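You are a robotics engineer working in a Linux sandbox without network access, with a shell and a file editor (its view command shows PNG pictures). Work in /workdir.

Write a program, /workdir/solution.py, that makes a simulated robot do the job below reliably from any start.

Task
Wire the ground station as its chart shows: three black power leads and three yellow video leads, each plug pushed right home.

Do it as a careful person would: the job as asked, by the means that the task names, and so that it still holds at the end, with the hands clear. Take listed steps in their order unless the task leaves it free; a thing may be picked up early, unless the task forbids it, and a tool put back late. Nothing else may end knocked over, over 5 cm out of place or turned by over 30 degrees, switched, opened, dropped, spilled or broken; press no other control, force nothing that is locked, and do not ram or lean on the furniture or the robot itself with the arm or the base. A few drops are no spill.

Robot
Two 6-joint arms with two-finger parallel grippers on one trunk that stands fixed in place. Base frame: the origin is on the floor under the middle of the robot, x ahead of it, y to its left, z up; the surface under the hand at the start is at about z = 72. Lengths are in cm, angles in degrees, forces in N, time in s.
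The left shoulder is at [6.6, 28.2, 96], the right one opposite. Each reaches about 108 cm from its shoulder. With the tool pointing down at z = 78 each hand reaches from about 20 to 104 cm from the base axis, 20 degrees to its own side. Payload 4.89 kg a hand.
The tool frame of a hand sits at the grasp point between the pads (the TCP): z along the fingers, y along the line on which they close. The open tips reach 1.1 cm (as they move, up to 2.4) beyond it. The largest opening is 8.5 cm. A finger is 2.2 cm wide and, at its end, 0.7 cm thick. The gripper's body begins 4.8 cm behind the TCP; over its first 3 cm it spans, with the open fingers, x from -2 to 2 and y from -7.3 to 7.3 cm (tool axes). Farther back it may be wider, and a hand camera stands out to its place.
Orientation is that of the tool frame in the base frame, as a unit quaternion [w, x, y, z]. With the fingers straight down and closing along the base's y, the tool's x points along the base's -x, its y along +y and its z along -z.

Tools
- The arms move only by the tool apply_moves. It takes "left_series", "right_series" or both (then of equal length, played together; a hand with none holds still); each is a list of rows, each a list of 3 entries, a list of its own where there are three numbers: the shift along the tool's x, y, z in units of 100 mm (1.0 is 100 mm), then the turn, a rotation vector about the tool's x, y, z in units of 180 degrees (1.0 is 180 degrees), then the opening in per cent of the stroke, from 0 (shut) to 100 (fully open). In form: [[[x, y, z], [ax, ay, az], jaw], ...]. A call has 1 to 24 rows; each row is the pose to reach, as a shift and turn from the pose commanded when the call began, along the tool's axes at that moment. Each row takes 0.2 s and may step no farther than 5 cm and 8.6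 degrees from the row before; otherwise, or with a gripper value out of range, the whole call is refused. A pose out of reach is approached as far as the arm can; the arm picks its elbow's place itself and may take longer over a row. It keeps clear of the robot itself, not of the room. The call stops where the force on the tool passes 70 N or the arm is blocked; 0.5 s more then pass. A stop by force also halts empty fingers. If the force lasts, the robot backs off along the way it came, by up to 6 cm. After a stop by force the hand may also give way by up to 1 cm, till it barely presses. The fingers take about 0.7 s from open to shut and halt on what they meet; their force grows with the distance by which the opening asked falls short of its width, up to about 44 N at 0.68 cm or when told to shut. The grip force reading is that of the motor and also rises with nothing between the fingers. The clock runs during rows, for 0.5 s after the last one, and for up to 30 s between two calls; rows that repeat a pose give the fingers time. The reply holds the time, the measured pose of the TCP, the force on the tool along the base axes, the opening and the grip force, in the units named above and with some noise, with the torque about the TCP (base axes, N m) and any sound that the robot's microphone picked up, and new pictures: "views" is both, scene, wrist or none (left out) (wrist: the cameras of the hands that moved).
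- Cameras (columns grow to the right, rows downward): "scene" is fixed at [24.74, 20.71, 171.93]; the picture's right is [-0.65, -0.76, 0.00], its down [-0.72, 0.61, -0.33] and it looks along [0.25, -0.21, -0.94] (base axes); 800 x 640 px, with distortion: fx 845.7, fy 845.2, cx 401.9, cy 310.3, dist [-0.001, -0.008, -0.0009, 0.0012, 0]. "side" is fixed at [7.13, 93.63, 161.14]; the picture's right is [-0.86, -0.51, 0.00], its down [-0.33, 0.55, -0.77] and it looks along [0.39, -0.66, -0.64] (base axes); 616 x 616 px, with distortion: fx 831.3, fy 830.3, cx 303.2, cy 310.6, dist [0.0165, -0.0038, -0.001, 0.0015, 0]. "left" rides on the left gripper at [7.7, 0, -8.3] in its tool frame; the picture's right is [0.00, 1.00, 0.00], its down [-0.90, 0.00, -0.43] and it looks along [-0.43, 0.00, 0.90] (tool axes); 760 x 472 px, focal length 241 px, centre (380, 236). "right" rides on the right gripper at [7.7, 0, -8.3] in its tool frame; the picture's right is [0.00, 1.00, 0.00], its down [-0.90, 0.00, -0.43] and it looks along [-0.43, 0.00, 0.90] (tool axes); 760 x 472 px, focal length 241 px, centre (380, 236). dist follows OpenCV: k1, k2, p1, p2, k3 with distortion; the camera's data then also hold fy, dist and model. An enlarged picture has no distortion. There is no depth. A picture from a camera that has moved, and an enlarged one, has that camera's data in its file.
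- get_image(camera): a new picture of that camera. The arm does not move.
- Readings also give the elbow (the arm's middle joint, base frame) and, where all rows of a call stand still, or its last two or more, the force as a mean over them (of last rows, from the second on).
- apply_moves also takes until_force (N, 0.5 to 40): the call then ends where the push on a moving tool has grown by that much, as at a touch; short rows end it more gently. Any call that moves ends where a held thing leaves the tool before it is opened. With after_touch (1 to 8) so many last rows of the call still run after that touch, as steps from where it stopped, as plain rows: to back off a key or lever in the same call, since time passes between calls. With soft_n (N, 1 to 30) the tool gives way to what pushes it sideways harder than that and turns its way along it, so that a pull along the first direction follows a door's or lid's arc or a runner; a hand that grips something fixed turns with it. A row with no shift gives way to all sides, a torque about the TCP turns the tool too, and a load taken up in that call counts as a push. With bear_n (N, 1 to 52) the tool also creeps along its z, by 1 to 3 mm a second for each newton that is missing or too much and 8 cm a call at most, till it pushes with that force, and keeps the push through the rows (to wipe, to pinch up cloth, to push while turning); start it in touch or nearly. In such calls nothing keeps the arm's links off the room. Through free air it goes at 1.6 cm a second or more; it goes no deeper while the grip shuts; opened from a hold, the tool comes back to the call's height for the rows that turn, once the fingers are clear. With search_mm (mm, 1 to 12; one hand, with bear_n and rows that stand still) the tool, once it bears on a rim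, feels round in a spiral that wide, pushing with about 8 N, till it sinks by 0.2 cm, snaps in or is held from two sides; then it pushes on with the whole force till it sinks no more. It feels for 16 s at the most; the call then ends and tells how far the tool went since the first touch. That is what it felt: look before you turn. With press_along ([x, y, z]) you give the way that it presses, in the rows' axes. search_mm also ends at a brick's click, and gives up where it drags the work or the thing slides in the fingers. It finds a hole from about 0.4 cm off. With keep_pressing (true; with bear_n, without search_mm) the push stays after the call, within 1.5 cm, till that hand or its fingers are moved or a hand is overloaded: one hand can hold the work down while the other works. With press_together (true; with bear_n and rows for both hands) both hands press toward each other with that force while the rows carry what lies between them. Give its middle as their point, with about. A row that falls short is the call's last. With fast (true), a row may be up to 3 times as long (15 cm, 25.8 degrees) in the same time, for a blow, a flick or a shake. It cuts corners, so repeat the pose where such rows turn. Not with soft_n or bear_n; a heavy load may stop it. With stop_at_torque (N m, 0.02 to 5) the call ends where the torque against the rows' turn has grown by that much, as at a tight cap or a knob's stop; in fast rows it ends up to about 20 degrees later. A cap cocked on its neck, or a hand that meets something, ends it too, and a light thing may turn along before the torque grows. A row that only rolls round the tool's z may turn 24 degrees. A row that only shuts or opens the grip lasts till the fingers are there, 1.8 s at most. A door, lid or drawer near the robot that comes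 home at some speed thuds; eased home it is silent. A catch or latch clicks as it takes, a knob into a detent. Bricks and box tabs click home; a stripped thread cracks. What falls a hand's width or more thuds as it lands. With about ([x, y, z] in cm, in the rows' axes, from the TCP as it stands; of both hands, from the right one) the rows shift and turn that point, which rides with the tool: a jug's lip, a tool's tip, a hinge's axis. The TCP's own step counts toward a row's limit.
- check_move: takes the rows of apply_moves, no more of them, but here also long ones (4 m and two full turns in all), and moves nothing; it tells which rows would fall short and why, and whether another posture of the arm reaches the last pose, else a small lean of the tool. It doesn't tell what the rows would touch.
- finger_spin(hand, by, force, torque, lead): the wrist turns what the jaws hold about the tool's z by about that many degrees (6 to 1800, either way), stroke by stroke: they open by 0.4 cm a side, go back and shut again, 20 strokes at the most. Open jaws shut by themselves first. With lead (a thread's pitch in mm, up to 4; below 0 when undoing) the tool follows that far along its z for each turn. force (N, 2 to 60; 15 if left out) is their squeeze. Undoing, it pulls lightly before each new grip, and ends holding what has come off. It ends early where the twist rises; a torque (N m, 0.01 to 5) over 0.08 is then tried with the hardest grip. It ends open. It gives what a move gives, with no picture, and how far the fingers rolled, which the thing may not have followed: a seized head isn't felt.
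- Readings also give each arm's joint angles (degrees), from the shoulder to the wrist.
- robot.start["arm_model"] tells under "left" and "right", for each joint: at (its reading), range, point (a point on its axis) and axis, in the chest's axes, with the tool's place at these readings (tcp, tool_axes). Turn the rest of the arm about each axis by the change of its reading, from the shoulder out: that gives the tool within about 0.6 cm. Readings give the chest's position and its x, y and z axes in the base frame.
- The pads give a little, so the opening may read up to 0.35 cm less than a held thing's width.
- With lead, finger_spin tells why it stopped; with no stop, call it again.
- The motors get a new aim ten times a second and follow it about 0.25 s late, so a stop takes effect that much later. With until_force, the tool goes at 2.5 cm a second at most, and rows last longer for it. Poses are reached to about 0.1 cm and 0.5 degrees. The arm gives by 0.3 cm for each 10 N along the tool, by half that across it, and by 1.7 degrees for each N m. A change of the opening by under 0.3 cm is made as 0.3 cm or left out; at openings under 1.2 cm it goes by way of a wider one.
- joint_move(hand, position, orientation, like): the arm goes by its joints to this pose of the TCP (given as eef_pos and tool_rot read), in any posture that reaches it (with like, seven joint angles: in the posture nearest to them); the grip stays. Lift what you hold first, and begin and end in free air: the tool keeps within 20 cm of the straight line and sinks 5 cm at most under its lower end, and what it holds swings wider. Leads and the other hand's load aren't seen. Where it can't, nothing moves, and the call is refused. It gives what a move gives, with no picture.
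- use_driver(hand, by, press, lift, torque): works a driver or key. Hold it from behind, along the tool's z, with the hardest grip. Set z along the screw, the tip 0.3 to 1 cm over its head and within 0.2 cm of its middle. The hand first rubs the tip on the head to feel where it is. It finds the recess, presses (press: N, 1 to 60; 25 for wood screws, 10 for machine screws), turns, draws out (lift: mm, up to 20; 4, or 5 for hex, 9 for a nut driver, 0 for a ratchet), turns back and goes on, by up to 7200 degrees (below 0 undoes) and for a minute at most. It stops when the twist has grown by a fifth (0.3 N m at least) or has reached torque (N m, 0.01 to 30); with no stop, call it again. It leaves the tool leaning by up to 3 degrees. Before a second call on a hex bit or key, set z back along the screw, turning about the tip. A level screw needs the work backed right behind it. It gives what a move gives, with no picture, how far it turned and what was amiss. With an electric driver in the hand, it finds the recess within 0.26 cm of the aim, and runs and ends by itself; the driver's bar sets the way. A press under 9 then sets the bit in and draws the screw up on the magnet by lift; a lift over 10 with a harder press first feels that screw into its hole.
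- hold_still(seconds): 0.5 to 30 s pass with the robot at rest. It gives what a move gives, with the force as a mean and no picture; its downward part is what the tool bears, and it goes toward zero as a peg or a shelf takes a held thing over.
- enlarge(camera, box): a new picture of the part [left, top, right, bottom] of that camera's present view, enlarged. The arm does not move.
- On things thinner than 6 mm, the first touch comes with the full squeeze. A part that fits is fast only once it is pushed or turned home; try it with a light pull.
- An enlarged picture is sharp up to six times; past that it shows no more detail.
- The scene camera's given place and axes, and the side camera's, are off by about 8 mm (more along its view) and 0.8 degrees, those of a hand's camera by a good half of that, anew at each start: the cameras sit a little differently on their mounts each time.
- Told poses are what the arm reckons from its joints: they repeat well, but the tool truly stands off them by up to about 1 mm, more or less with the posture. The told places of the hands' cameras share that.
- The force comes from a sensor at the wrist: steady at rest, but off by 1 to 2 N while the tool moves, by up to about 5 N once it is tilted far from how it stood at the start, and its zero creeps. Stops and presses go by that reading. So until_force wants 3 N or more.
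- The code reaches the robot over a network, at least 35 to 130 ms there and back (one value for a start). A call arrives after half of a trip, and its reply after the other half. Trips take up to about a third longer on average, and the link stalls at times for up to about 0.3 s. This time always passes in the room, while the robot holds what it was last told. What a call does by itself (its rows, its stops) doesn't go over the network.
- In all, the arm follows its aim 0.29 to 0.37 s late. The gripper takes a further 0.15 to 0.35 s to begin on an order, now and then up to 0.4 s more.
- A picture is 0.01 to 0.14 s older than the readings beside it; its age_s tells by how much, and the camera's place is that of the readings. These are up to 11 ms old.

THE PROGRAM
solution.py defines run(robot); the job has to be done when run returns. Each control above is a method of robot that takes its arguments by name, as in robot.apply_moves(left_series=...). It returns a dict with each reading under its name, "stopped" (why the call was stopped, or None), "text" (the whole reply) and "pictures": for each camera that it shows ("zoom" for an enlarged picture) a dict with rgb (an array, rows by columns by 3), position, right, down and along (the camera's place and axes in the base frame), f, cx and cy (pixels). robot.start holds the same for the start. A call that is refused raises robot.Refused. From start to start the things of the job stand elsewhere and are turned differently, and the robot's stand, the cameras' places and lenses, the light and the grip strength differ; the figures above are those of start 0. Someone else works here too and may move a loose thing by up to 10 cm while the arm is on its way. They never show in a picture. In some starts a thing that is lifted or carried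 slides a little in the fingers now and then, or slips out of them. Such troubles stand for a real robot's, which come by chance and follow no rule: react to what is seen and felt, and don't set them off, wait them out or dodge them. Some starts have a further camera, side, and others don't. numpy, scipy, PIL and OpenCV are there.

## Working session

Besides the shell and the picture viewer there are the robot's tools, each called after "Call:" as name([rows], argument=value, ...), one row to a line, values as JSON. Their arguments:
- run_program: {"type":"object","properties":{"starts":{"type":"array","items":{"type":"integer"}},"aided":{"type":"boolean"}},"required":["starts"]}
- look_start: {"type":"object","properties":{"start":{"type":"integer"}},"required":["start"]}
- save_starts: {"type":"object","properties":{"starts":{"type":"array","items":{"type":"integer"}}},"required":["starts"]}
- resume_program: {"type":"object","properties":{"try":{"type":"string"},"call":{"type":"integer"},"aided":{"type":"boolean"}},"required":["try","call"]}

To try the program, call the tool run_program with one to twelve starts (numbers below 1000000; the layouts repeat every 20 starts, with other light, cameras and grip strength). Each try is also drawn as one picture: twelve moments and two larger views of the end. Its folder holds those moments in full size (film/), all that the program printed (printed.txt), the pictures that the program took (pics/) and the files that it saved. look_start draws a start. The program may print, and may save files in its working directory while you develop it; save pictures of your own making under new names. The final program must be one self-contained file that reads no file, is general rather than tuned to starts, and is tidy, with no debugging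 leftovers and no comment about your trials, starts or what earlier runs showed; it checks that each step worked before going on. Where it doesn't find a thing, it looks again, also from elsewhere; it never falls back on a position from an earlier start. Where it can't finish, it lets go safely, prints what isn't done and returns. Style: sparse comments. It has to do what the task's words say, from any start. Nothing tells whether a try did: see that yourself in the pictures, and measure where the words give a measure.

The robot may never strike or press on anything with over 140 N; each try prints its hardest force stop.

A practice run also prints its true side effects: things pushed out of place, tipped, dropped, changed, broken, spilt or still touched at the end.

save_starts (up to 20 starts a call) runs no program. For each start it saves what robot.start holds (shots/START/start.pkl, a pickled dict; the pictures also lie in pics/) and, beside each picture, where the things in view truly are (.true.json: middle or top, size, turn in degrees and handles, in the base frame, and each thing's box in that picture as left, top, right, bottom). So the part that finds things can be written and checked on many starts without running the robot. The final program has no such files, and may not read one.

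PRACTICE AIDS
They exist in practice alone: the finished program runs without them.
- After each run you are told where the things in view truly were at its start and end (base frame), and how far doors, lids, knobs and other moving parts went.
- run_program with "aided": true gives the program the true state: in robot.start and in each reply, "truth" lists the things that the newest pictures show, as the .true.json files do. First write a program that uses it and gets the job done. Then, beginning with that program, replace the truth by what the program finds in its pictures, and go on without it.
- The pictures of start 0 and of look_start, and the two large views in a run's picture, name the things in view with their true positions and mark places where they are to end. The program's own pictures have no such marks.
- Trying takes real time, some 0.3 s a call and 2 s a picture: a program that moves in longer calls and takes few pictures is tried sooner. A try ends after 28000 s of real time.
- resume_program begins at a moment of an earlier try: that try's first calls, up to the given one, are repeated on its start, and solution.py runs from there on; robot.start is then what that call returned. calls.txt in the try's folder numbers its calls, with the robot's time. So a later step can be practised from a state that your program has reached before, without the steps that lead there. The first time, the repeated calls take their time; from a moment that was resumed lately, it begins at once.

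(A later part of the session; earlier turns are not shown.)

```bash
cd /workdir && sed -n 830,1231p solution.py
```

```text
    def plugs_on_table(self, hand, kind, view, xs, ys):
        board = self.boards[hand]
        sights = {"video": Sight(view, "video"), "power": ShadowSight(view)}
        rated = []
        for plug in lying_plugs(sights[kind], board.grid(xs, ys, PLUG_RADIUS - PANEL_HEIGHT)):
            x, forward = board.local(plug.middle)[0], abs(plug.axis @ board.axes[:, 0])
            cramped = np.clip(x + 1.2 * forward + 2.1 * np.sqrt(1 - forward ** 2) - BOARD_FRONT + 0.3, 0, 1)
            left, right = crowding(plug, sights.values())
            merit = 2.5 * min(plug.score, 0.8) - 1 - 0.75 * (left + right) - cramped - 0.25 * self.failures(plug)
            if kind == "power" and x > -12 and plug.score > 0.6:
                # The loops of the front row will hang over this place later.
                merit += 0.55
            rated.append(Choice(merit, plug, np.cross(UP, plug.axis) * (1 if left < right else -1)))
        rated.sort(key=lambda choice: -choice.merit)
        return rated

    def choose_plug(self, kind):
        first = "left" if kind == "video" else "right"
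        rated = []
        for hand, y, factor in ((first, -5, 2.0), (OTHER[first], 20, 1.7), (first, 12, 1.5), (first, 28, 1.3)):
            y *= SIDE[hand]
            self.park(OTHER[hand])
            self.arms.opening[hand] = 5.0
            self.arms.go(hand, self.raised(hand, 18), (self.board.at(-8, y, 22), self.axes(hand, 0, -10)))
            view = self.arms.zoom(hand, self.board.at(-16, y, -PANEL_HEIGHT), factor)
            xs, ys = np.arange(-29, BOARD_FRONT, 0.2), y + np.arange(-30, 30, 0.2)
            rated += self.plugs_on_table(hand, kind, view, xs, ys)
            if any(choice.merit > 0.6 for choice in rated):
                break
        if not rated:
            raise Trouble(f"no {kind} plug is in view")
        return max(rated, key=lambda choice: choice.merit)

    def over(self, plug, height):
        axes = tool_axes(np.degrees(np.arctan2(-plug.axis[1], -plug.axis[0])), 0)
        return plug.middle + UP * (PICKED.middle[2] + height), axes

    def look_closer(self, kind, choice):
        """Brings the hand that suits a lying plug over it; gives that hand and the plug as seen from there."""
        for second_look in (False, True):
            plug = choice.plug
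            hand = "right" if plug.axis[1] < 0 else "left"
            self.park(OTHER[hand])
            self.arms.opening[hand] = 5.0
            self.arms.go(hand, self.raised(hand, 18), self.over(plug, 12))
            x, y, _ = self.boards[hand].local(plug.middle)
            span = np.arange(-5, 5, 0.15)
            rated = self.plugs_on_table(hand, kind, self.arms.zoom(hand, plug.middle, 3), x + span, y + span)
            for seen in rated:
                if np.linalg.norm(seen.plug.middle - plug.middle) < 1.0 and seen.plug.axis @ plug.axis > 0.9:
                    return hand, seen
            self.missed.append(plug.middle)
            if not rated:
                break
            if second_look and len(self.missed) > 2:
                # Where the pictures keep disagreeing, the fingers have to tell.
                return hand, choice
            choice = rated[0]
        raise Trouble("the plug is not where it was seen")

    def pinch(self, hand, plug, opening, leeway):
        """Lowers the fingers to the table and shuts them; False if they land on something."""
        arms = self.arms
        arms.opening[hand] = opening
        arms.go(hand, self.over(plug, 5))
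        arms.go(hand, self.over(plug, 2), speed=12)
        arms.feel(hand, self.over(plug, 0), 6)
        if arms.pose(hand)[0][2] > self.over(plug, leeway)[0][2]:
            return False
        arms.grip(hand, 0)
        return True

    def drag_clear(self, hand, plug, room):
        """Pulls a hemmed-in plug into the open by its cord."""
        cord = Plug(plug.at(-4.0 - 1.5 * (self.failures(plug) % 3)) + 0.35 * room - 0.15 * UP, plug.axis)
        x, y, z = self.board.local(plug.middle + 4.5 * room + 3.5 * plug.axis)
        goal = Plug(cord.shoulder + self.board.at(np.clip(x, -23, -9), y, z) - plug.middle, plug.axis)
        if self.pinch(hand, cord, 1.6, 0.5):
            self.arms.play(self.arms.plan({hand: [self.over(cord, 2), self.over(goal, 2), self.over(goal, 0.6)]}, 10))
        self.release(hand, 2.0)

    def pick(self, kind):
        arms = self.arms
        hand, (_, plug, room) = self.look_closer(kind, self.choose_plug(kind))
        shut = self.pinch(hand, plug, 2.3, 0.25)
        if not shut or not 0.9 < arms.width(hand) < 1.45:
            hemmed_in = arms.width(hand) > 0.9
            self.release(hand, 2.3)
            if hemmed_in:
                self.drag_clear(hand, plug, room)
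            self.missed.append(plug.middle)
            raise Trouble("the fingers did not close on one plug")
        # Drawn out lengthwise, a lead does not lift others that lie across it.
        y = np.clip(self.board.local(plug.middle)[1] + SIDE[hand] * 16, -16, 16)
        arms.go(hand, self.over(plug, 2.5), speed=10)
        if not arms.feel(hand, self.trailing(hand, self.board.at(-13, y, 18), 80), 3.5 + self.failures(plug), CREEP):
            if self.holds(hand):
                arms.go(hand, self.over(plug, 2.5), self.over(plug, 0.8), speed=10)
            self.release(hand, 3.0)
            self.rise(hand, 18)
            self.missed.append(plug.middle)
            raise Trouble("the lead was held back")
        self.missed = []
        arms.go(hand, self.dangling(hand), gently=True)

    def dangling(self, hand, out=60, rise=0.0):
        """The pose at which the lead's other plug hangs at the spot."""
        return self.trailing(hand, self.spot() + UP * (DROP + rise), out)

    def hand_over(self, holder, kind):
        arms, taker = self.arms, OTHER[holder]
        self.park(taker)
        if np.linalg.norm(arms.pose(holder)[0] - self.dangling(holder)[0]) > 2:
            self.rise(holder, 44)
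            arms.go(holder, self.dangling(holder), gently=True)
        arms.opening[taker] = 5.0
        arms.go(taker, *(self.holding(taker, self.spot(), 110, back=back) for back in (22, 12)))
        self.take(taker, kind)

    def side_by_side(self):
        self.arms.move({h: [self.raised(h, 14), self.holding(h, self.spot(SIDE[h] * 10, 18), 70)]
                        for h in HANDS}, 18)

    def retake(self, hand, kind):
        """Lets this hand's plug hang from the other hand, and takes it anew."""
        holder = OTHER[hand]
        self.side_by_side()
        self.arms.move({holder: [self.dangling(holder)],
                        hand: [self.holding(hand, self.spot(SIDE[hand], 6), 70)]}, 16)
        self.release(hand, 5.0)
        self.take(hand, kind)

    def toward(self, hand, plug, out=60):
        """By how many degrees a hanging plug's pin points toward the hand."""
        return np.degrees(np.arctan2(plug.axis @ self.axes(hand, out)[:, 0], -plug.axis[2]))

    def grasp_for(self, hand, plug, out=60, lean=36):
        """The grasp at which the hand leans clear of the cord that the plug hangs from."""
        toward = self.toward(hand, plug, out)
        return grasp(max(min(np.clip(lean + toward, 15, 44), 60 + toward), 0))

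    def watch(self, hand, kind, guess, reach):
        sights = []
        for out in (120, 90, 60):
            hold = self.grasp_for(hand, guess, out)
            self.arms.go(hand, self.holding(hand, guess.shoulder, out, hold, guess.axis, reach + 2.5))
            if not sights:
                self.arms.wait(3.0)
            sights.append(Sight(self.arms.zoom(hand, guess.middle, 12 / reach), kind))
        if not self.holds(OTHER[hand]):
            raise Trouble("the lead slipped")
        plug = hanging_plug(sights, guess.middle, reach)
        return sights, plug

    def present(self, holder, plug):
        """Raises a crooked plug and turns its pin away from the free hand; gives its new pose."""
        away = -self.axes(OTHER[holder], 60)[:, 0]
        wanted = np.degrees(np.arctan2(np.cross(plug.axis, away)[2], plug.axis @ away))
        out = np.clip(60 - SIDE[holder] * wanted, -10, 140)
        offset = plug.shoulder - self.spot()
        rise = np.clip(9 - offset[2], 0, 8)
        self.arms.go(holder, self.dangling(holder, out, rise), gently=True)
        return Plug(offset, plug.axis).carried((self.spot() + rise * UP, about_z(SIDE[holder] * (60 - out))))

    def take(self, hand, kind):
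        guess, reach, lean, presented = Plug(self.spot(), -UP), 5.5, 36, False
        for attempt in range(6):
            sights, plug = self.watch(hand, kind, guess, reach)
            if plug is None or plug.score < 0.45:
                if plug is not None:
                    guess = Plug(guess.shoulder + (plug.middle - guess.middle) * [0.5, 0.5, 0.9], guess.axis)
                if reach > 6 and not presented:
                    guess, presented = self.present(OTHER[hand], guess), True
                reach = 7.5
                continue
            if not presented and (angle_between(plug.axis, -UP) > 26 or self.toward(hand, plug) > 12):
                guess, presented = self.present(OTHER[hand], plug), True
                continue
            steady = min(s.score(plug.shoulder, plug.axis)[0] for s in sights) > 0.5
            if steady or attempt:
                if self.close_on(hand, kind, plug, sights, self.grasp_for(hand, plug, lean=lean)):
                    return
                lean = 44
        self.stretch_out(OTHER[hand])
        raise Trouble("the hanging plug could not be taken")

    def close_on(self, hand, kind, plug, sights, hold):
        arms = self.arms
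        arms.go(hand, *(self.holding(hand, plug.shoulder, 60, hold, plug.axis, back) for back in (4, 0)), speed=12)
        near = Sight(arms.zoom(hand, plug.middle, 4), kind)
        now = refine(plug, [near], near.view.axes.T[:2], [], reaches=(0.4, 0.25, 0.12))
        if now.score > 0.25 and np.linalg.norm(now.shoulder - plug.shoulder) < 0.3:
            plug = refine(plug, sights + [near], np.eye(3), np.eye(3)[:2])
            arms.go(hand, self.holding(hand, plug.shoulder, 60, hold, plug.axis))
            arms.grip(hand, 0)
            if abs(arms.width(hand) - 2 * PLUG_RADIUS) < 0.2:
                self.held[hand] = hold
                if self.check_grasp(hand, kind, arms.zoom(hand, plug.middle, 4)):
                    return True
        self.release(hand, 5.0)
        return False

    def check_grasp(self, hand, kind, view, least_score=0.8):
        """Follows a plug that has slid in the fingers; False if it can no longer be pushed home."""
        pose = self.arms.pose(hand)
        plug, sight = self.held[hand].carried(pose), Sight(view, kind)
        slides = np.arange(-1.0, 1.5, 0.05)
        scores = sight.score(plug.shoulder + slides[:, None] * plug.axis, plug.axis, 0.1, FRONT)
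        plug = refine(Plug(plug.at(slides[np.argmax(scores)]), plug.axis), [sight],
                      [plug.axis, pose[1][:, 1]], [], FRONT, (0.12, 0.08))
        if plug.score > least_score:
            self.held[hand] = plug.within(pose)
        return 0.15 < (self.held[hand].shoulder - FINGER_CORNER) @ self.held[hand].axis < 1.5

    def aside(self, hand, lead):
        """Where a hand waits with its plug while the other one works at its socket."""
        offset = self.board.axes @ [lead.trail, SIDE[hand] * 19, 13]
        return self.holding(hand, self.socket(OTHER[hand], lead) + offset, 50)

    def seat(self, hand, lead):
        arms, name, socket = self.arms, getattr(lead, hand), self.socket(hand, lead)

        def above(height, x=0.0, y=0.0):
            shoulder = socket + self.board.axes @ [x, y, PIN[lead.kind] + height]
            return self.holding(hand, shoulder, 12)

        def sweep(reach, height):
            """Circles over the socket, clear of the aerials, so that no cord stays under the plug."""
            angle = np.arange(0, 13, 0.6)
            radius = np.minimum(angle / 6, 1) * reach
            x = np.minimum(radius * np.cos(angle), 0.4 if SOCKETS[name][0] > 5 else reach)
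            way = [above(*p) for p in zip(np.maximum(0.6 - angle / 8, height), x, radius * np.sin(angle))]
            if not arms.play({hand: way}, until_force=5):
                arms.go(hand, arms.shifted(hand, 0.2 * UP))
            arms.go(hand, above(0.25), speed=4)

        arms.go(hand, above(9, lead.trail), above(6.5, lead.trail), above(6.5, -1), speed=16)
        for attempt, search in enumerate((5, 8, 10, 12)):
            arms.go(hand, above(4, -1), above(1.2), speed=12)
            view = arms.zoom(hand, socket + UP * 2, 3.2)
            if not self.check_grasp(hand, lead.kind, view, 0.5 if attempt else 0.8):
                break
            seen = find_socket(view, self.boards[hand], name)
            if seen is not None and np.linalg.norm(seen - socket) < 0.35:
                socket = seen
            if seen is None or attempt:
                sweep(1.8, 0.1)
            else:
                sweep(1.3, 0.25)
            snapped = arms.push_in(hand, above(0)[0][2], search)
            if snapped:
                self.release(hand, 2.8)
                gap = self.inspect(hand, socket, lead.kind)
                if gap is None or gap < HOME_GAP:
                    self.seated.add(name)
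                    return self.park(hand)
                self.draw_out(hand, socket + UP * gap)
            else:
                arms.go(hand, self.raised(hand, 6.5), speed=6)
        self.held[hand] = None
        raise Trouble(f"the plug did not go into {name}")

    def inspect(self, hand, socket, kind):
        """A standing plug's gap; as a cord may be in the way, a doubtful one is measured twice."""
        def measure():
            return standing_gap(self.arms.zoom(hand, socket + UP * 2, 3), socket, kind)

        gap = measure()
        if gap is not None and -0.13 < gap < HOME_GAP:
            return gap
        self.rise(hand, 18)
        self.face(hand, socket)
        return measure()

    def draw_out(self, hand, shoulder):
        arms = self.arms
        arms.go(hand, *(self.holding(hand, shoulder, 12, back=b) for b in (3, 0)), speed=10)
        arms.grip(hand, 0)
        pops = arms.sounds["pop"]
        arms.go(hand, self.holding(hand, shoulder + UP * 3, 12), speed=4)
        arms.sounds["pop"] = pops
        if not self.holds(hand):
            raise Trouble("the plug could not be drawn out")
        self.held[hand] = GRASP

    def face(self, hand, socket):
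        """Brings the open hand to where it sees a socket and can take its plug."""
        self.arms.opening[hand] = 2.8
        self.arms.go(hand, self.raised(hand, 18), self.holding(hand, socket + UP * 10, 12, back=8))
        self.arms.go(hand, self.holding(hand, socket, 12, back=5.5), speed=14)

    def unplug(self, hand, lead):
        socket = self.socket(hand, lead)
        self.face(hand, socket)
        self.seated.discard(getattr(lead, hand))
        self.draw_out(hand, socket)
        self.arms.go(hand, self.raised(hand, 14), speed=14)

    def recheck(self):
        """Looks at every seated plug, and pushes in again those that have come loose."""
        for lead in WIRING:
            for hand in HANDS:
                name, socket = getattr(lead, hand), self.socket(hand, lead)
                if name in self.seated:
                    self.face(hand, socket)
                    gap = self.inspect(hand, socket, lead.kind)
                    if gap is None or gap > 2 * HOME_GAP:
                        self.seated.discard(name)
                        if gap is not None:
                            self.draw_out(hand, socket + UP * gap)
                            self.seat(hand, lead)
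                    self.park(hand)

    def stretch_out(self, hand):
        """Lays a hanging lead along the table, its plugs apart."""
        self.park(OTHER[hand])
        way = ((-10, 38), (-10, 28), (10, 3 - PANEL_HEIGHT))
        self.arms.go(hand, *(self.trailing(hand, self.board.at(-14, SIDE[hand] * y, z), 85) for y, z in way), speed=14)
        self.release(hand, 4.0)

    def lay_down(self):
        holders = [h for h in HANDS if self.holds(h)]
        self.park(*(h for h in HANDS if h not in holders))
        if len(holders) == 2:
            self.side_by_side()
        goals = {}
        for hand in holders:
            y = np.clip(self.board.local(self.arms.pose(hand)[0])[1], -18, 18)
            goals[hand] = [self.raised(hand, 14)] + [
                self.holding(hand, self.board.at(-12, y, z), 70) for z in (10, 1.5 - PANEL_HEIGHT)]
        if goals:
            self.arms.move(goals, 14)
        for hand in holders:
            self.release(hand, 4.0)
        self.park(*HANDS)

    def advance(self, lead):
        """Does the next step for one lead, from whatever state it is in."""
        for hand in HANDS:
            if not self.holds(hand) or abs(self.arms.width(hand) - 2 * PLUG_RADIUS) > 0.25:
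                self.held[hand] = None
        holders = [h for h in HANDS if self.holds(h)]
        loose = [h for h in HANDS if getattr(lead, h) not in self.seated]
        poor = [h for h in loose if self.held[h] is None]
        if len(loose) == 1:
            hand, other = loose[0], OTHER[loose[0]]
            if not poor:
                self.park(other)
                return self.seat(hand, lead)
            if hand in holders:
                self.arms.go(hand, self.raised(hand, 12), self.aside(hand, lead), speed=14)
            else:
                self.park(hand)
            self.unplug(other, lead)
        elif not holders:
            self.pick(lead.kind)
        elif len(holders) == 1:
            self.hand_over(holders[0], lead.kind)
        elif poor:
            self.retake(poor[0], lead.kind)
        else:
            first, second = lead.first, OTHER[lead.first]
            start = self.socket(first, lead) + self.board.axes @ [lead.trail, 0, 13]
            self.side_by_side()
            self.arms.move({first: [self.holding(first, start, 12)], second: [self.aside(second, lead)]}, 16)
            self.seat(first, lead)

    def wired(self, lead):
        return lead.left in self.seated and lead.right in self.seated

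    def attempt(self, step, *arguments):
        try:
            step(*arguments)
            return True
        except Trouble as trouble:
            print(f"{step.__name__}: {trouble}")
            self.arms.wait(1.0)
            return False

    def wire(self, lead):
        troubles = 0
        while not self.wired(lead) and troubles < 8:
            troubles += not self.attempt(self.advance, lead)
        self.attempt(self.lay_down) or self.attempt(self.lay_down)

    def wire_all(self):
        turns = Counter()
        while todo := [lead for lead in WIRING if not self.wired(lead) and turns[lead] < 3]:
            turns[todo[0]] += 1
            self.wire(todo[0])
            if self.arms.sounds.pop("pop", 0):
                self.attempt(self.recheck)
                self.attempt(self.lay_down)


def run(robot):
    job = Job(robot)
    if job.attempt(job.find_board) or job.attempt(job.find_board):
        job.wire_all()
    for lead in WIRING:
        if not job.wired(lead):
            print(f"Not done: the {lead.kind} lead from {lead.left} to {lead.right}.")
```

```bash
cd /workdir && cp solution.py dev/final_v2.py && rm -rf dev/parts_v7 && cp -r dev/parts dev/parts_v7
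```

```text
(no output)
```

Call:
run_program(starts=[41021,52343,63664,74990,86311,97634,108955,120276,131599,142926,154242,165565])

```text
start 41021: the program ran to its end; ended at 1367 s after 543 calls; force stops 0; side effects: none; picture: runs/033_start41021/film.png
truly, at the start (base frame, cm): power lead middle [38.8, 16.6, 72.2]; power plug middle [40.5, 6.4, 72.6], turned 19.0 degrees; power plug middle [43.7, 7.5, 72.6], turned 19.0 degrees; power lead middle [55.3, 25.9, 72.3]; power plug middle [53.1, 15.7, 72.6], turned -48.0 degrees; power plug middle [56.8, 15.5, 72.6], turned 164.0 degrees; power lead middle [57.0, 12.6, 72.3]; power plug middle [52.7, 3.1, 72.6], turned -174.0 degrees; power plug middle [56.0, 2.2, 72.6], turned -114.0 degrees; video lead middle [40.0, -21.3, 72.3]; video plug middle [39.9, -10.6, 72.6], turned -42.0 degrees; video plug middle [43.3, -11.1, 72.6], turned -155.0 degrees; video lead middle [48.8, -13.5, 72.3]; video plug middle [44.8, -3.6, 72.6], turned -21.0 degrees; video plug middle [48.1, -2.9, 72.6], turned -133.0 degrees; video lead middle [59.0, -15.7, 72.2]
truly, at the end (base frame, cm): power lead middle [62.3, -12.5, 78.2]; power plug middle [65.8, -20.0, 76.8], turned 57.0 degrees; power plug middle [65.5, -5.3, 76.9], turned -44.0 degrees; power lead middle [71.1, 9.4, 81.6]; power plug middle [65.6, 12.5, 76.8], turned -77.0 degrees; power plug middle [65.4, 4.3, 76.8], turned 134.0 degrees; power lead middle [69.7, 10.3, 82.0]; power plug middle [65.6, 20.5, 76.8], turned -73.0 degrees; power plug middle [65.4, -0.5, 76.8], turned 132.0 degrees; video lead middle [76.9, 7.3, 80.9]; video plug middle [70.6, 12.5, 76.6], turned 38.0 degrees; video plug middle [71.7, 4.3, 76.6],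 turned -63.0 degrees; video lead middle [67.2, 10.2, 80.2]; video plug middle [70.6, 20.5, 76.6], turned 75.0 degrees; video plug middle [71.7, -0.5, 76.6], turned -94.0 degrees; video lead middle [65.6, -6.5, 79.2]

start 52343: the program ran to its end; ended at 1328 s after 535 calls; force stops 0; side effects: none; picture: runs/033_start52343/film.png
truly, at the start (base frame, cm): power lead middle [33.2, 12.1, 72.4]; power plug middle [31.0, 1.9, 72.6], turned 1.0 degrees; power plug middle [34.7, 1.6, 72.6], turned 162.0 degrees; power lead middle [33.1, 4.7, 72.3]; power plug middle [35.3, -5.4, 72.6], turned -150.0 degrees; power plug middle [38.4, -4.2, 72.6], turned -9.0 degrees; power lead middle [48.5, 6.5, 72.3]; power plug middle [46.0, -3.6, 72.6], turned -91.0 degrees; power plug middle [49.4, -3.8, 72.6], turned -97.0 degrees; video lead middle [34.5, -28.6, 72.3]; video plug middle [31.7, -18.4, 72.6], turned -28.0 degrees; video plug middle [35.0, -18.0, 72.6], turned -140.0 degrees; video lead middle [40.0, -25.8, 72.3]; video plug middle [38.3, -15.3, 72.6], turned -30.0 degrees; video plug middle [41.7, -15.3, 72.6], turned -151.0 degrees; video lead middle [44.1, -32.9, 72.3]
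truly, at the end (base frame, cm): power lead middle [60.7, -23.2, 82.0]; power plug middle [55.4, -15.3, 76.8], turned -129.0 degrees; power plug middle [55.8, -30.0, 76.8], turned 70.0 degrees; power lead middle [59.6, 0.4, 81.4]; power plug middle [55.6, 10.5, 76.8], turned -75.0 degrees; power plug middle [55.4, -10.5, 76.8], turned 130.0 degrees; power lead middle [52.7, -2.4, 85.9]; power plug middle [55.4, -5.7, 76.8], turned 87.0 degrees; power plug middle [55.6, 2.5, 76.8], turned -70.0 degrees; video lead middle [65.2, -0.3, 79.9]; video plug middle [61.7, -10.5, 76.6], turned -109.0 degrees; video plug middle [60.6, 10.5, 76.6], turned 53.0 degrees; video lead middle [56.4, -2.7, 79.0]; video plug middle [60.6, 2.5, 76.6], turned 107.0 degrees; video plug middle [61.7, -5.7, 76.6], turned -122.0 degrees; video lead middle [55.0, -16.7, 79.1]

start 63664: the program ran to its end; ended at 1348 s after 542 calls; force stops 0; side effects: none; picture: runs/033_start63664/film.png
truly, at the start (base frame, cm): power lead middle [37.2, 27.6, 72.4]; power plug middle [31.5, 18.8, 72.6], turned -21.0 degrees; power plug middle [34.8, 17.6, 72.6], turned -17.0 degrees; power lead middle [38.5, 21.1, 72.3]; power plug middle [38.5, 10.6, 72.6], turned -44.0 degrees; power plug middle [41.9, 11.3, 72.6], turned -92.0 degrees; power lead middle [48.1, 17.3, 72.3]; power plug middle [45.5, 7.2, 72.6], turned -92.0 degrees; power plug middle [48.9, 7.0, 72.6], turned -97.0 degrees; video lead middle [32.6, -3.8, 72.3]; video plug middle [30.8, 6.6, 72.6], turned -72.0 degrees; video plug middle [34.2, 6.7, 72.6], turned -172.0 degrees; video lead middle [38.0, -10.8, 72.4]; video plug middle [39.2, -0.4, 72.6], turned 178.0 degrees; video plug middle [42.6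, -1.8, 72.7], turned -2.0 degrees; video lead middle [48.1, -11.7, 72.3]
truly, at the end (base frame, cm): power lead middle [60.9, -7.2, 82.1]; power plug middle [55.4, -0.3, 76.8], turned -70.0 degrees; power plug middle [55.8, -15.0, 76.8], turned 128.0 degrees; power lead middle [59.7, 15.3, 81.4]; power plug middle [55.6, 25.5, 76.8], turned -72.0 degrees; power plug middle [55.4, 4.5, 76.8], turned 134.0 degrees; power lead middle [54.5, 12.6, 86.6]; power plug middle [55.4, 9.3, 76.8], turned 95.0 degrees; power plug middle [55.6, 17.5, 76.8], turned -70.0 degrees; video lead middle [63.4, -7.7, 82.7]; video plug middle [55.8, -9.0, 76.6], turned -119.0 degrees; video plug middle [61.7, -0.3, 76.6], turned 59.0 degrees; video lead middle [60.1, 16.0, 78.6]; video plug middle [61.7, 9.3, 76.6], turned -12.0 degrees; video plug middle [60.6, 17.5, 76.6], turned -58.0 degrees; video lead middle [57.8, 14.9, 79.6]

start 74990: the program ran to its end; ended at 1313 s after 531 calls; force stops 0; side effects: none; picture: runs/033_start74990/film.png
truly, at the start (base frame, cm): power lead middle [42.1, 21.5, 72.3]; power plug middle [41.3, 11.1, 72.6], turned -82.0 degrees; power plug middle [44.7, 11.4, 72.6], turned -88.0 degrees; power lead middle [52.6, 24.9, 72.3]; power plug middle [49.2, 15.0, 72.6], turned 180.0 degrees; power plug middle [52.6, 14.5, 72.6], turned -22.0 degrees; power lead middle [56.2, 13.4, 72.2]; power plug middle [57.0, 2.9, 72.6], turned -142.0 degrees; power plug middle [60.1, 4.2, 72.6], turned -41.0 degrees; video lead middle [52.4, -6.5, 72.6]; video plug middle [47.7, 2.8, 72.6], turned -47.0 degrees; video plug middle [50.9, 3.9, 72.6], turned -134.0 degrees; video lead middle [45.2, -14.7, 72.3]; video plug middle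 [47.5, -4.3, 72.6], turned -101.0 degrees; video plug middle [50.7, -5.6, 72.6], turned -36.0 degrees; video lead middle [58.3, -17.3, 72.2]
truly, at the end (base frame, cm): power lead middle [64.6, 9.9, 85.1]; power plug middle [65.4, -0.5, 76.8], turned 111.0 degrees; power plug middle [65.6, 20.5, 76.8], turned -86.0 degrees; power lead middle [70.8, -12.1, 82.3]; power plug middle [65.4, -5.3, 76.8], turned -68.0 degrees; power plug middle [65.8, -20.0, 76.8], turned 129.0 degrees; power lead middle [63.2, 8.0, 86.3]; power plug middle [65.4, 4.3, 76.8], turned 88.0 degrees; power plug middle [65.6, 12.5, 76.8], turned -82.0 degrees; video lead middle [66.1, 7.7, 78.4]; video plug middle [70.6, 12.5, 76.6], turned 97.0 degrees; video plug middle [71.7, 4.3, 76.6], turned -106.0 degrees; video lead middle [67.3, 9.7, 79.3]; video plug middle [70.6, 20.5, 76.6], turned 101.0 degrees; video plug middle [71.7, -0.5, 76.6], turned -121.0 degrees; video lead middle [64.9, -6.7, 78.9]

start 86311: the program ran to its end; ended at 1332 s after 554 calls; force stops 0; side effects: none; picture: runs/033_start86311/film.png
truly, at the start (base frame, cm): power lead middle [32.7, 21.5, 72.3]; power plug middle [30.4, 11.4, 72.6], turned -90.0 degrees; power plug middle [33.8, 11.2, 72.6], turned -96.0 degrees; power lead middle [40.0, 13.9, 72.4]; power plug middle [35.3, 4.6, 72.6], turned 168.0 degrees; power plug middle [38.5, 3.7, 72.6], turned 156.0 degrees; power lead middle [43.1, 12.9, 72.3]; power plug middle [44.3, 2.6, 72.6], turned 11.0 degrees; power plug middle [47.4, 3.4, 72.6], turned 12.0 degrees; video lead middle [28.2, -22.0, 72.2]; video plug middle [31.7, -12.0, 72.6], turned 152.0 degrees; video plug middle [34.7, -13.6, 72.6], turned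 149.0 degrees; video lead middle [35.2, -14.9, 72.3]; video plug middle [34.1, -4.3, 72.6], turned -98.0 degrees; video plug middle [37.5, -4.5, 72.6], turned -95.0 degrees; video lead middle [49.7, -23.5, 72.2]
truly, at the end (base frame, cm): power lead middle [60.8, -11.9, 82.3]; power plug middle [55.4, -5.3, 76.8], turned -70.0 degrees; power plug middle [55.8, -20.0, 76.8], turned 131.0 degrees; power lead middle [54.0, 9.9, 84.9]; power plug middle [55.4, -0.5, 76.8], turned 105.0 degrees; power plug middle [55.6, 20.5, 76.8], turned -84.0 degrees; power lead middle [59.1, 8.9, 85.7]; power plug middle [55.6, 12.5, 76.8], turned -23.0 degrees; power plug middle [55.4, 4.3, 76.8], turned 83.0 degrees; video lead middle [63.0, -12.3, 83.7]; video plug middle [61.7, -5.3, 76.6], turned 44.0 degrees; video plug middle [55.8, -14.0, 76.6], turned -78.0 degrees; video lead middle [60.7, 9.4, 84.9]; video plug middle [60.6, 20.5, 76.6], turned 69.0 degrees; video plug middle [61.7, -0.5, 76.6], turned -104.0 degrees; video lead middle [56.8, 6.6, 81.0]

start 97634: the program ran to its end; ended at 1308 s after 539 calls; force stops 0; side effects: none; picture: runs/033_start97634/film.png
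truly, at the start (base frame, cm): power lead middle [41.5, 12.9, 72.3]; power plug middle [42.6, 2.6, 72.6], turned -90.0 degrees; power plug middle [45.8, 3.5, 72.6], turned -64.0 degrees; power lead middle [47.8, 2.6, 72.5]; power plug middle [47.5, -7.6, 72.6], turned -173.0 degrees; power plug middle [50.8, -7.3, 72.6], turned -170.0 degrees; power lead middle [53.2, 2.7, 72.3]; power plug middle [56.0, -7.4, 72.6], turned -72.0 degrees; power plug middle [59.1, -5.9, 72.6], turned -51.0 degrees; video lead middle [40.2, -32.3, 72.4]; video plug middle [42.0, -21.3, 72.6], turned 164.0 degrees; video plug middle [46.4, -23.8, 72.6], turned 151.0 degrees; video lead middle [45.3, -24.9, 72.3]; video plug middle [44.2, -14.8, 72.6], turned 173.0 degrees; video plug middle [47.7, -14.1, 72.6], turned -26.0 degrees; video lead middle [59.1, -25.5, 72.2]
truly, at the end (base frame, cm): power lead middle [61.4, -22.6, 78.9]; power plug middle [65.8, -30.0, 76.8], turned 71.0 degrees; power plug middle [65.4, -15.3, 76.8], turned -56.0 degrees; power lead middle [61.8, -0.2, 82.0]; power plug middle [65.4, -10.5, 76.8], turned 95.0 degrees; power plug middle [65.6, 10.5, 76.8], turned -61.0 degrees; power lead middle [64.4, -2.1, 86.7]; power plug middle [65.4, -5.7, 76.8], turned 101.0 degrees; power plug middle [65.6, 2.5, 76.8], turned -76.0 degrees; video lead middle [68.5, -0.8, 81.8]; video plug middle [70.6, 10.5, 76.6], turned 89.0 degrees; video plug middle [71.7, -10.5, 76.6], turned -106.0 degrees; video lead middle [70.0, -1.9, 86.7]; video plug middle [70.6, 2.5, 76.6], turned 74.0 degrees; video plug middle [71.7, -5.7, 76.6], turned -86.0 degrees; video lead middle [65.1, -16.6, 79.1]

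start 108955: the program ran to its end; ended at 1379 s after 557 calls; force stops 0; side effects: none; picture: runs/033_start108955/film.png
truly, at the start (base frame, cm): power lead middle [39.5, 15.2, 72.3]; power plug middle [41.0, 4.8, 72.6], turned 7.0 degrees; power plug middle [42.3, 5.7, 72.6], turned -61.0 degrees; power lead middle [54.3, 24.4, 72.3]; power plug middle [49.9, 15.0, 72.6], turned -131.0 degrees; power plug middle [53.2, 14.1, 72.6], turned -91.0 degrees; power lead middle [47.6, 11.1, 72.3]; power plug middle [50.5, 1.2, 72.6], turned -145.0 degrees; power plug middle [53.6, 2.6, 72.6], turned -27.0 degrees; video lead middle [38.2, -18.4, 72.2]; video plug middle [41.2, -8.2, 72.6], turned 155.0 degrees; video plug middle [44.2, -9.7, 72.6], turned 155.0 degrees; video lead middle [50.6, -17.1, 72.3]; video plug middle [48.8, -6.6, 72.6], turned -34.0 degrees; video plug middle [52.2, -6.6, 72.6], turned -146.0 degrees; video lead middle [58.7, -23.3, 72.3]
truly, at the end (base frame, cm): power lead middle [70.9, -11.9, 82.4]; power plug middle [65.4, -5.3, 76.8], turned -65.0 degrees; power plug middle [65.8, -20.0, 76.8], turned 128.0 degrees; power lead middle [62.2, 10.1, 82.3]; power plug middle [65.4, -0.5, 76.8], turned 78.0 degrees; power plug middle [65.6, 20.5, 76.8], turned -65.0 degrees; power lead middle [71.2, 9.4, 81.3]; power plug middle [65.6, 12.5, 76.8], turned -60.0 degrees; power plug middle [65.4, 4.3, 76.8], turned 126.0 degrees; video lead middle [66.7, 8.7, 78.1]; video plug middle [70.6, 12.5, 76.6], turned 128.0 degrees; video plug middle [71.7, 4.3, 76.6], turned -141.0 degrees; video lead middle [67.7, 9.8, 79.3]; video plug middle [70.6, 20.5, 76.6], turned 95.0 degrees; video plug middle [71.7,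 -0.5, 76.6], turned -113.0 degrees; video lead middle [65.6, -6.6, 79.4]
advance: the fingers did not close on one plug

start 120276: the program ran to its end; ended at 1367 s after 540 calls; force stops 0; side effects: none; picture: runs/033_start120276/film.png
truly, at the start (base frame, cm): power lead middle [35.8, 21.3, 72.3]; power plug middle [31.5, 11.8, 72.6], turned -102.0 degrees; power plug middle [34.8, 10.9, 72.6], turned -108.0 degrees; power lead middle [40.9, 13.1, 72.3]; power plug middle [37.9, 3.2, 72.6], turned -94.0 degrees; power plug middle [41.3, 2.7, 72.6], turned -100.0 degrees; power lead middle [48.2, 7.2, 72.3]; power plug middle [47.2, -3.2, 72.6], turned -83.0 degrees; power plug middle [50.6, -3.0, 72.6], turned -89.0 degrees; video lead middle [39.0, -27.9, 72.3]; video plug middle [32.1, -19.8, 72.6], turned 9.0 degrees; video plug middle [35.0, -18.1, 72.6], turned -138.0 degrees; video lead middle [35.5, -15.4, 72.7]; video plug middle [38.2, -5.3, 72.6], turned 169.0 degrees; video plug middle [41.2, -6.7, 72.6], turned 172.0 degrees; video lead middle [49.2, -23.4, 72.2]
truly, at the end (base frame, cm): power lead middle [53.9, 4.9, 84.8]; power plug middle [55.4, -5.5, 76.8], turned 102.0 degrees; power plug middle [55.6, 15.5, 76.8], turned -83.0 degrees; power lead middle [55.2, -17.7, 86.3]; power plug middle [55.8, -25.0, 76.8], turned 105.0 degrees; power plug middle [55.4, -10.3, 76.8], turned -85.0 degrees; power lead middle [54.6, 2.6, 86.6]; power plug middle [55.4, -0.7, 76.8], turned 96.0 degrees; power plug middle [55.6, 7.5, 76.8], turned -73.0 degrees; video lead middle [59.7, 4.8, 84.8]; video plug middle [60.6, 15.5, 76.6], turned 75.0 degrees; video plug middle [61.7, -5.5, 76.6], turned -96.0 degrees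; video lead middle [56.4, 2.9, 78.1]; video plug middle [60.6, 7.5, 76.6], turned 112.0 degrees; video plug middle [61.7, -0.7, 76.6], turned -122.0 degrees; video lead middle [55.3, -11.6, 80.1]

start 131599: the program ran to its end; ended at 1335 s after 548 calls; force stops 0; side effects: none; picture: runs/033_start131599/film.png
truly, at the start (base frame, cm): power lead middle [44.3, 14.5, 72.2]; power plug middle [45.3, 4.2, 72.6], turned 5.0 degrees; power plug middle [48.6, 5.1, 72.6], turned -5.0 degrees; power lead middle [51.6, 21.4, 72.3]; power plug middle [52.9, 11.1, 72.6], turned -99.0 degrees; power plug middle [56.2, 12.1, 72.6], turned 8.0 degrees; power lead middle [58.2, 12.1, 72.2]; power plug middle [56.8, 1.6, 72.6], turned -149.0 degrees; power plug middle [60.0, 2.8, 72.6], turned -19.0 degrees; video lead middle [44.7, -20.0, 72.3]; video plug middle [45.2, -9.4, 72.6], turned -60.0 degrees; video plug middle [48.5, -10.1, 72.6], turned -159.0 degrees; video lead middle [55.5, -19.0, 72.3]; video plug middle [52.9, -8.7, 72.6], turned -68.0 degrees; video plug middle [56.3, -8.4, 72.6], turned -101.0 degrees; video lead middle [61.5, -16.0, 72.3]
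truly, at the end (base frame, cm): power lead middle [68.9, 9.9, 84.8]; power plug middle [70.4, -0.5, 76.8], turned 105.0 degrees; power plug middle [70.6, 20.5, 76.8], turned -84.0 degrees; power lead middle [66.0, -12.6, 81.8]; power plug middle [70.8, -20.0, 76.8], turned 84.0 degrees; power plug middle [70.4, -5.3, 76.8], turned -69.0 degrees; power lead middle [76.2, 7.5, 83.1]; power plug middle [70.6, 12.5, 76.8], turned -24.0 degrees; power plug middle [70.4, 4.3, 76.8], turned 63.0 degrees; video lead middle [73.7, 9.1, 81.3]; video plug middle [75.6, 20.5, 76.6], turned 72.0 degrees; video plug middle [76.7, -0.5, 76.6], turned -95.0 degrees; video lead middle [71.0, 7.2, 79.1]; video plug middle [75.6, 12.5, 76.6], turned 98.0 degrees; video plug middle [76.7, 4.3, 76.6], turned -115.0 degrees; video lead middle [70.0, -6.6, 79.0]

start 142926: the program ran to its end; ended at 1377 s after 565 calls; force stops 0; side effects: none; picture: runs/033_start142926/film.png
truly, at the start (base frame, cm): power lead middle [40.6, 30.1, 72.3]; power plug middle [36.9, 20.4, 72.6], turned 169.0 degrees; power plug middle [40.2, 19.7, 72.6], turned 170.0 degrees; power lead middle [43.8, 33.5, 72.3]; power plug middle [44.7, 23.1, 72.6], turned 156.0 degrees; power plug middle [48.0, 23.9, 72.6], turned -159.0 degrees; power lead middle [54.5, 30.6, 72.2]; power plug middle [52.1, 20.9, 72.6], turned -113.0 degrees; power plug middle [55.4, 20.0, 72.6], turned -21.0 degrees; video lead middle [45.7, 0.6, 72.4]; video plug middle [44.3, 11.4, 72.6], turned -1.0 degrees; video plug middle [47.7, 10.7, 72.6], turned 0.0 degrees; video lead middle [45.1, -6.6, 72.2]; video plug middle [42.9, 3.6, 72.6], turned -171.0 degrees; video plug middle [45.8, 4.1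, 72.6], turned -169.0 degrees; video lead middle [52.7, -13.4, 72.3]
truly, at the end (base frame, cm): power lead middle [65.6, -3.4, 82.3]; power plug middle [60.8, -10.0, 76.8], turned -111.0 degrees; power plug middle [60.4, 4.7, 76.8], turned 45.0 degrees; power lead middle [64.6, 20.4, 81.5]; power plug middle [60.6, 30.5, 76.8], turned -69.0 degrees; power plug middle [60.4, 9.5, 76.8], turned 129.0 degrees; power lead middle [56.4, 17.6, 84.3]; power plug middle [60.4, 14.3, 76.8], turned 92.0 degrees; power plug middle [60.6, 22.5, 76.8], turned -55.0 degrees; video lead middle [61.2, 17.1, 79.4]; video plug middle [65.6, 22.5, 76.6], turned 91.0 degrees; video plug middle [66.7, 14.3, 76.6], turned -112.0 degrees; video lead middle [68.4, -2.7, 82.4]; video plug middle [60.8, -4.0, 76.6], turned -108.0 degrees; video plug middle [66.7, 4.7, 76.6], turned 51.0 degrees; video lead middle [62.4, 19.7, 80.0]
advance: the fingers did not close on one plug

start 154242: the program ran to its end; ended at 1325 s after 529 calls; force stops 0; side effects: none; picture: runs/033_start154242/film.png
truly, at the start (base frame, cm): power lead middle [49.7, 15.6, 72.4]; power plug middle [46.0, 6.0, 72.6], turned -13.0 degrees; power plug middle [49.1, 5.2, 72.6], turned -9.0 degrees; power lead middle [53.2, 12.7, 72.3]; power plug middle [52.9, 2.3, 72.6], turned -67.0 degrees; power plug middle [56.3, 2.8, 72.6], turned -98.0 degrees; power lead middle [64.0, 22.4, 72.2]; power plug middle [60.4, 12.8, 72.6], turned -52.0 degrees; power plug middle [63.7, 11.9, 72.6], turned -56.0 degrees; video lead middle [48.1, -16.8, 72.3]; video plug middle [45.1, -6.6, 72.6], turned -27.0 degrees; video plug middle [48.5, -6.2, 72.6], turned -139.0 degrees; video lead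 middle [54.0, -24.2, 72.3]; video plug middle [53.9, -13.6, 72.6], turned -43.0 degrees; video plug middle [57.2, -14.1, 72.6], turned -155.0 degrees; video lead middle [64.5, -8.8, 72.2]
truly, at the end (base frame, cm): power lead middle [75.8, -12.1, 82.3]; power plug middle [70.4, -5.3, 76.8], turned -65.0 degrees; power plug middle [70.8, -20.0, 76.8], turned 127.0 degrees; power lead middle [74.6, 10.4, 81.5]; power plug middle [70.6, 20.5, 76.8], turned -72.0 degrees; power plug middle [70.4, -0.5, 76.8], turned 133.0 degrees; power lead middle [68.6, 7.4, 86.2]; power plug middle [70.4, 4.3, 76.8], turned 90.0 degrees; power plug middle [70.6, 12.5, 76.8], turned -58.0 degrees; video lead middle [71.1, 7.1, 78.2]; video plug middle [75.6, 12.5, 76.6], turned 69.0 degrees; video plug middle [76.7, 4.3, 76.6], turned -91.0 degrees; video lead middle [69.9, -6.7, 78.9]; video plug middle [76.7, -5.3, 76.6], turned 103.0 degrees; video plug middle [70.8, -14.0, 76.6], turned -119.0 degrees; video lead middle [74.1, 9.8, 80.3]

start 165565: the program ran to its end; ended at 2176 s after 842 calls; force stops 0; side effects: none; picture: runs/033_start165565/film.png
truly, at the start (base frame, cm): power lead middle [50.7, 19.5, 72.3]; power plug middle [46.0, 9.8, 72.6], turned -20.0 degrees; power plug middle [49.5, 9.5, 72.6], turned -31.0 degrees; power lead middle [56.0, 26.1, 72.3]; power plug middle [53.0, 16.3, 72.7], turned 57.0 degrees; power plug middle [56.2, 15.7, 72.6], turned -29.0 degrees; power lead middle [60.0, 16.8, 72.2]; power plug middle [60.5, 6.2, 72.6], turned -121.0 degrees; power plug middle [63.6, 7.4, 72.6], turned 0.0 degrees; video lead middle [50.0, -14.7, 72.3]; video plug middle [45.5, -5.0, 72.6], turned 14.0 degrees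; video plug middle [48.8, -4.2, 72.6], turned 16.0 degrees; video lead middle [50.4, -18.6, 72.5]; video plug middle [53.1, -8.0, 72.6], turned -16.0 degrees; video plug middle [57.8, -10.8, 72.6], turned -27.0 degrees; video lead middle [64.0, -17.6, 72.2]
truly, at the end (base frame, cm): power lead middle [69.9, -7.3, 86.2]; power plug middle [70.8, -15.0, 76.8], turned 84.0 degrees; power plug middle [70.4, -0.3, 76.8], turned -101.0 degrees; power lead middle [75.0, 15.5, 80.7]; power plug middle [70.7, 25.5, 76.8], turned -74.0 degrees; power plug middle [70.4, 4.5, 76.8], turned 127.0 degrees; power lead middle [69.0, 12.9, 86.5]; power plug middle [70.4, 9.3, 76.8], turned 89.0 degrees; power plug middle [70.6, 17.5, 76.8], turned -83.0 degrees; video lead middle [79.1, 11.1, 75.3]; video plug middle [82.7, 6.5, 73.3], turned -171.0 degrees; video plug middle [66.8, 11.7, 76.1], turned -91.0 degrees; video lead middle [80.3, 12.9, 77.3]; video plug middle [76.7, 9.3, 76.6], turned -87.0 degrees; video plug middle [75.6, 17.5, 76.6], turned 24.0 degrees; video lead middle [72.0, 15.3, 78.8]
advance: no video plug is in view
advance: no video plug is in view
advance: no video plug is in view
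advance: no video plug is in view
advance: no video plug is in view
advance: no video plug is in view
advance: no video plug is in view
advance: no video plug is in view
advance: no video plug is in view
advance: no video plug is in view
advance: no video plug is in view
advance: no video plug is in view
advance: no video plug is in view
advance: no video plug is in view
advance: no video plug is in view
advance: no video plug is in view
advance: no video plug is in view
advance: no video plug is in view
advance: no video plug is in view
advance: no video plug is in view
advance: no video plug is in view
advance: no video plug is in view
advance: no video plug is in view
advance: no video plug is in view
advance: the fingers did not close on one plug
advance: the fingers did not close on one plug
Not done: the video lead from OUT to monitor VIDEO.
```

View /workdir/runs/033_start165565/film.png

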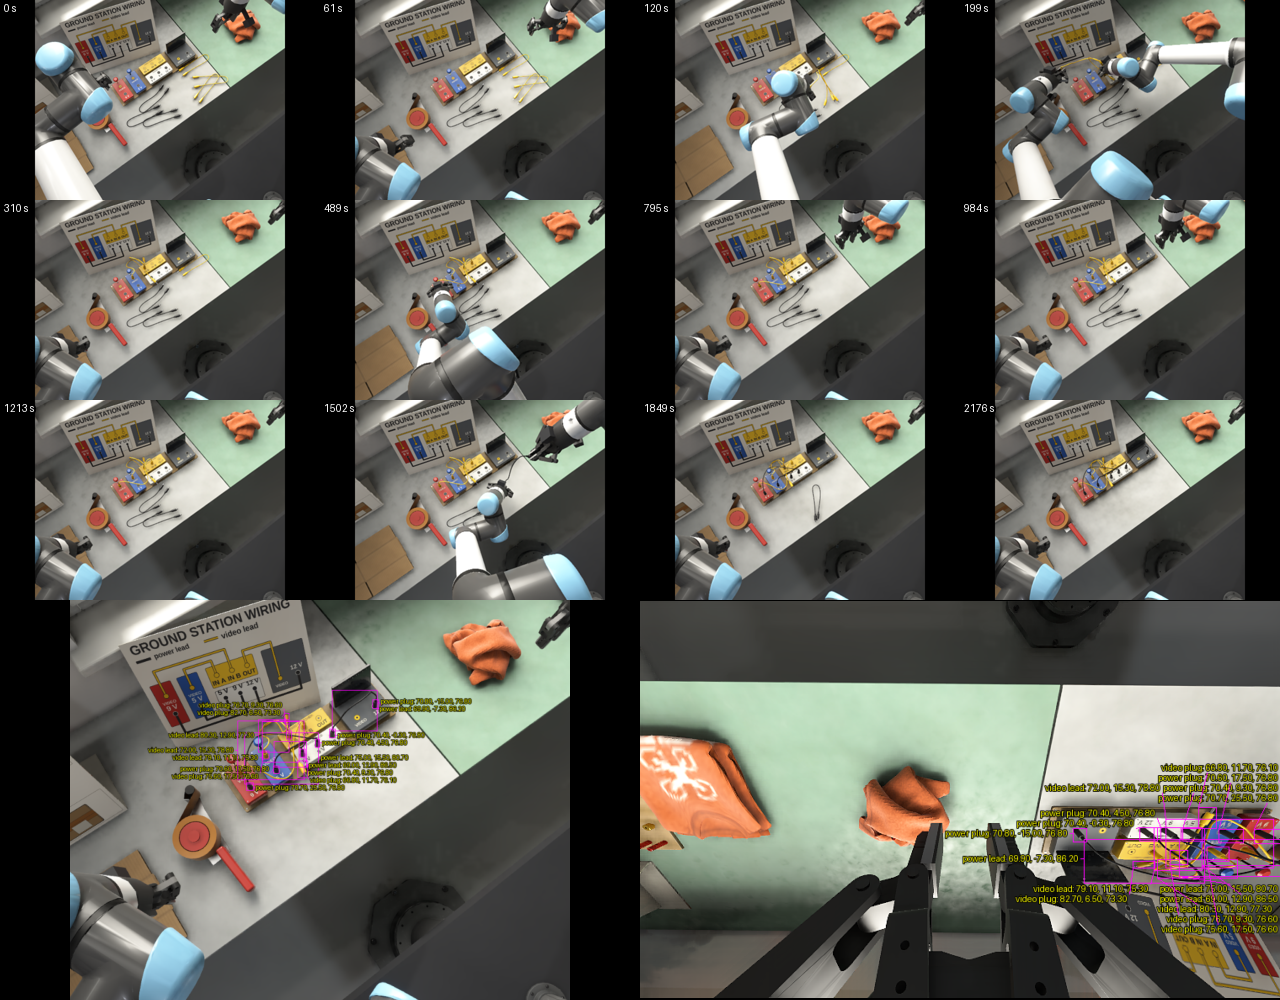

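```bash
cd /workdir && cat dev/lg.sh && ls runs/033_start165565 && sed -n 170,330p runs/033_start165565/calls.txt | cut -c1-220
```

```text
#!/bin/bash
# lg.sh RUN from to : condensed log
awk -v a=${2:-0} -v b=${3:-99999} '$1>=a && $1<=b' /workdir/runs/$1*/log.txt | grep -v 'tool went since' | sed 's/ r= *[0-9]*//; s/t= */t=/' | cut -c1-${4:-150}
calls.txt
film
film.png
pics
printed.txt
solution.py
170 409.9 s apply_moves
171 412.7 s apply_moves
172 416.3 s hold_still
173 416.3 s enlarge
174 418.3 s apply_moves
175 418.3 s enlarge
176 420.3 s apply_moves
177 420.3 s enlarge
178 422.2 s apply_moves
179 422.2 s enlarge
180 423.2 s apply_moves
181 424.9 s apply_moves
182 424.9 s enlarge
183 430.5 s apply_moves
184 431.8 s apply_moves
185 435.6 s apply_moves
186 437.5 s apply_moves
187 439.0 s apply_moves
188 439.1 s enlarge
189 445.2 s apply_moves
190 446.1 s apply_moves
191 447.3 s apply_moves
192 449.2 s apply_moves
193 450.1 s apply_moves
194 452.3 s apply_moves
195 453.4 s apply_moves
196 453.5 s enlarge
197 459.1 s apply_moves
198 464.6 s apply_moves
199 467.5 s apply_moves
200 473.1 s apply_moves
201 476.4 s apply_moves
202 480.9 s apply_moves
203 482.4 s apply_moves
204 482.5 s enlarge
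205 488.6 s apply_moves
206 489.5 s apply_moves
207 490.7 s apply_moves
208 492.6 s apply_moves
209 493.5 s apply_moves
210 495.2 s apply_moves
211 496.4 s apply_moves
212 496.4 s enlarge
213 502.0 s apply_moves
214 507.5 s apply_moves
215 511.1 s apply_moves
216 516.5 s apply_moves
217 522.6 s apply_moves
218 526.2 s apply_moves
219 526.2 s enlarge
220 531.9 s apply_moves
221 535.4 s apply_moves
222 540.9 s apply_moves
223 540.9 s enlarge
224 546.0 s apply_moves
225 551.5 s apply_moves
226 552.6 s apply_moves
227 552.7 s enlarge
228 555.7 s apply_moves
229 555.8 s enlarge
230 557.5 s hold_still
231 563.0 s apply_moves
232 563.0 s enlarge
233 568.8 s apply_moves
234 572.3 s apply_moves
235 577.2 s apply_moves
236 577.3 s enlarge
237 582.3 s apply_moves
238 587.8 s apply_moves
239 588.9 s apply_moves
240 589.0 s enlarge
241 592.0 s apply_moves
242 592.1 s enlarge
243 593.8 s hold_still
244 599.3 s apply_moves
245 599.3 s enlarge
246 605.0 s apply_moves
247 608.6 s apply_moves
248 613.5 s apply_moves
249 613.6 s enlarge
250 618.6 s apply_moves
251 624.1 s apply_moves
252 625.3 s apply_moves
253 625.3 s enlarge
254 628.4 s apply_moves
255 628.4 s enlarge
256 630.1 s hold_still
257 635.7 s apply_moves
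258 635.7 s enlarge
259 641.5 s apply_moves
260 645.0 s apply_moves
261 649.9 s apply_moves
262 650.0 s enlarge
263 655.0 s apply_moves
264 660.5 s apply_moves
265 661.7 s apply_moves
266 661.7 s enlarge
267 664.8 s apply_moves
268 664.8 s enlarge
269 666.5 s hold_still
270 672.0 s apply_moves
271 672.1 s enlarge
272 677.7 s apply_moves
273 681.2 s apply_moves
274 686.1 s apply_moves
275 686.2 s enlarge
276 691.2 s apply_moves
277 696.7 s apply_moves
278 697.9 s apply_moves
279 697.9 s enlarge
280 701.0 s apply_moves
281 701.0 s enlarge
282 702.7 s hold_still
283 708.2 s apply_moves
284 708.3 s enlarge
285 713.9 s apply_moves
286 717.4 s apply_moves
287 722.4 s apply_moves
288 722.4 s enlarge
289 727.4 s apply_moves
290 732.9 s apply_moves
291 734.1 s apply_moves
292 734.1 s enlarge
293 737.1 s apply_moves
294 737.2 s enlarge
295 738.9 s hold_still
296 744.4 s apply_moves
297 744.5 s enlarge
298 750.1 s apply_moves
299 753.6 s apply_moves
300 758.5 s apply_moves
301 758.6 s enlarge
302 763.6 s apply_moves
303 769.2 s apply_moves
304 770.3 s apply_moves
305 770.3 s enlarge
306 773.4 s apply_moves
307 773.5 s enlarge
308 775.1 s hold_still
309 780.7 s apply_moves
310 780.7 s enlarge
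311 786.4 s apply_moves
312 789.9 s apply_moves
313 794.8 s apply_moves
314 794.9 s enlarge
315 799.9 s apply_moves
316 805.4 s apply_moves
317 806.5 s apply_moves
318 806.6 s enlarge
319 809.6 s apply_moves
320 809.7 s enlarge
321 811.4 s hold_still
322 815.1 s apply_moves
323 820.7 s apply_moves
324 824.2 s apply_moves
325 824.2 s enlarge
326 829.9 s apply_moves
327 833.5 s apply_moves
328 838.4 s apply_moves
329 838.4 s enlarge
330 843.5 s apply_moves
```

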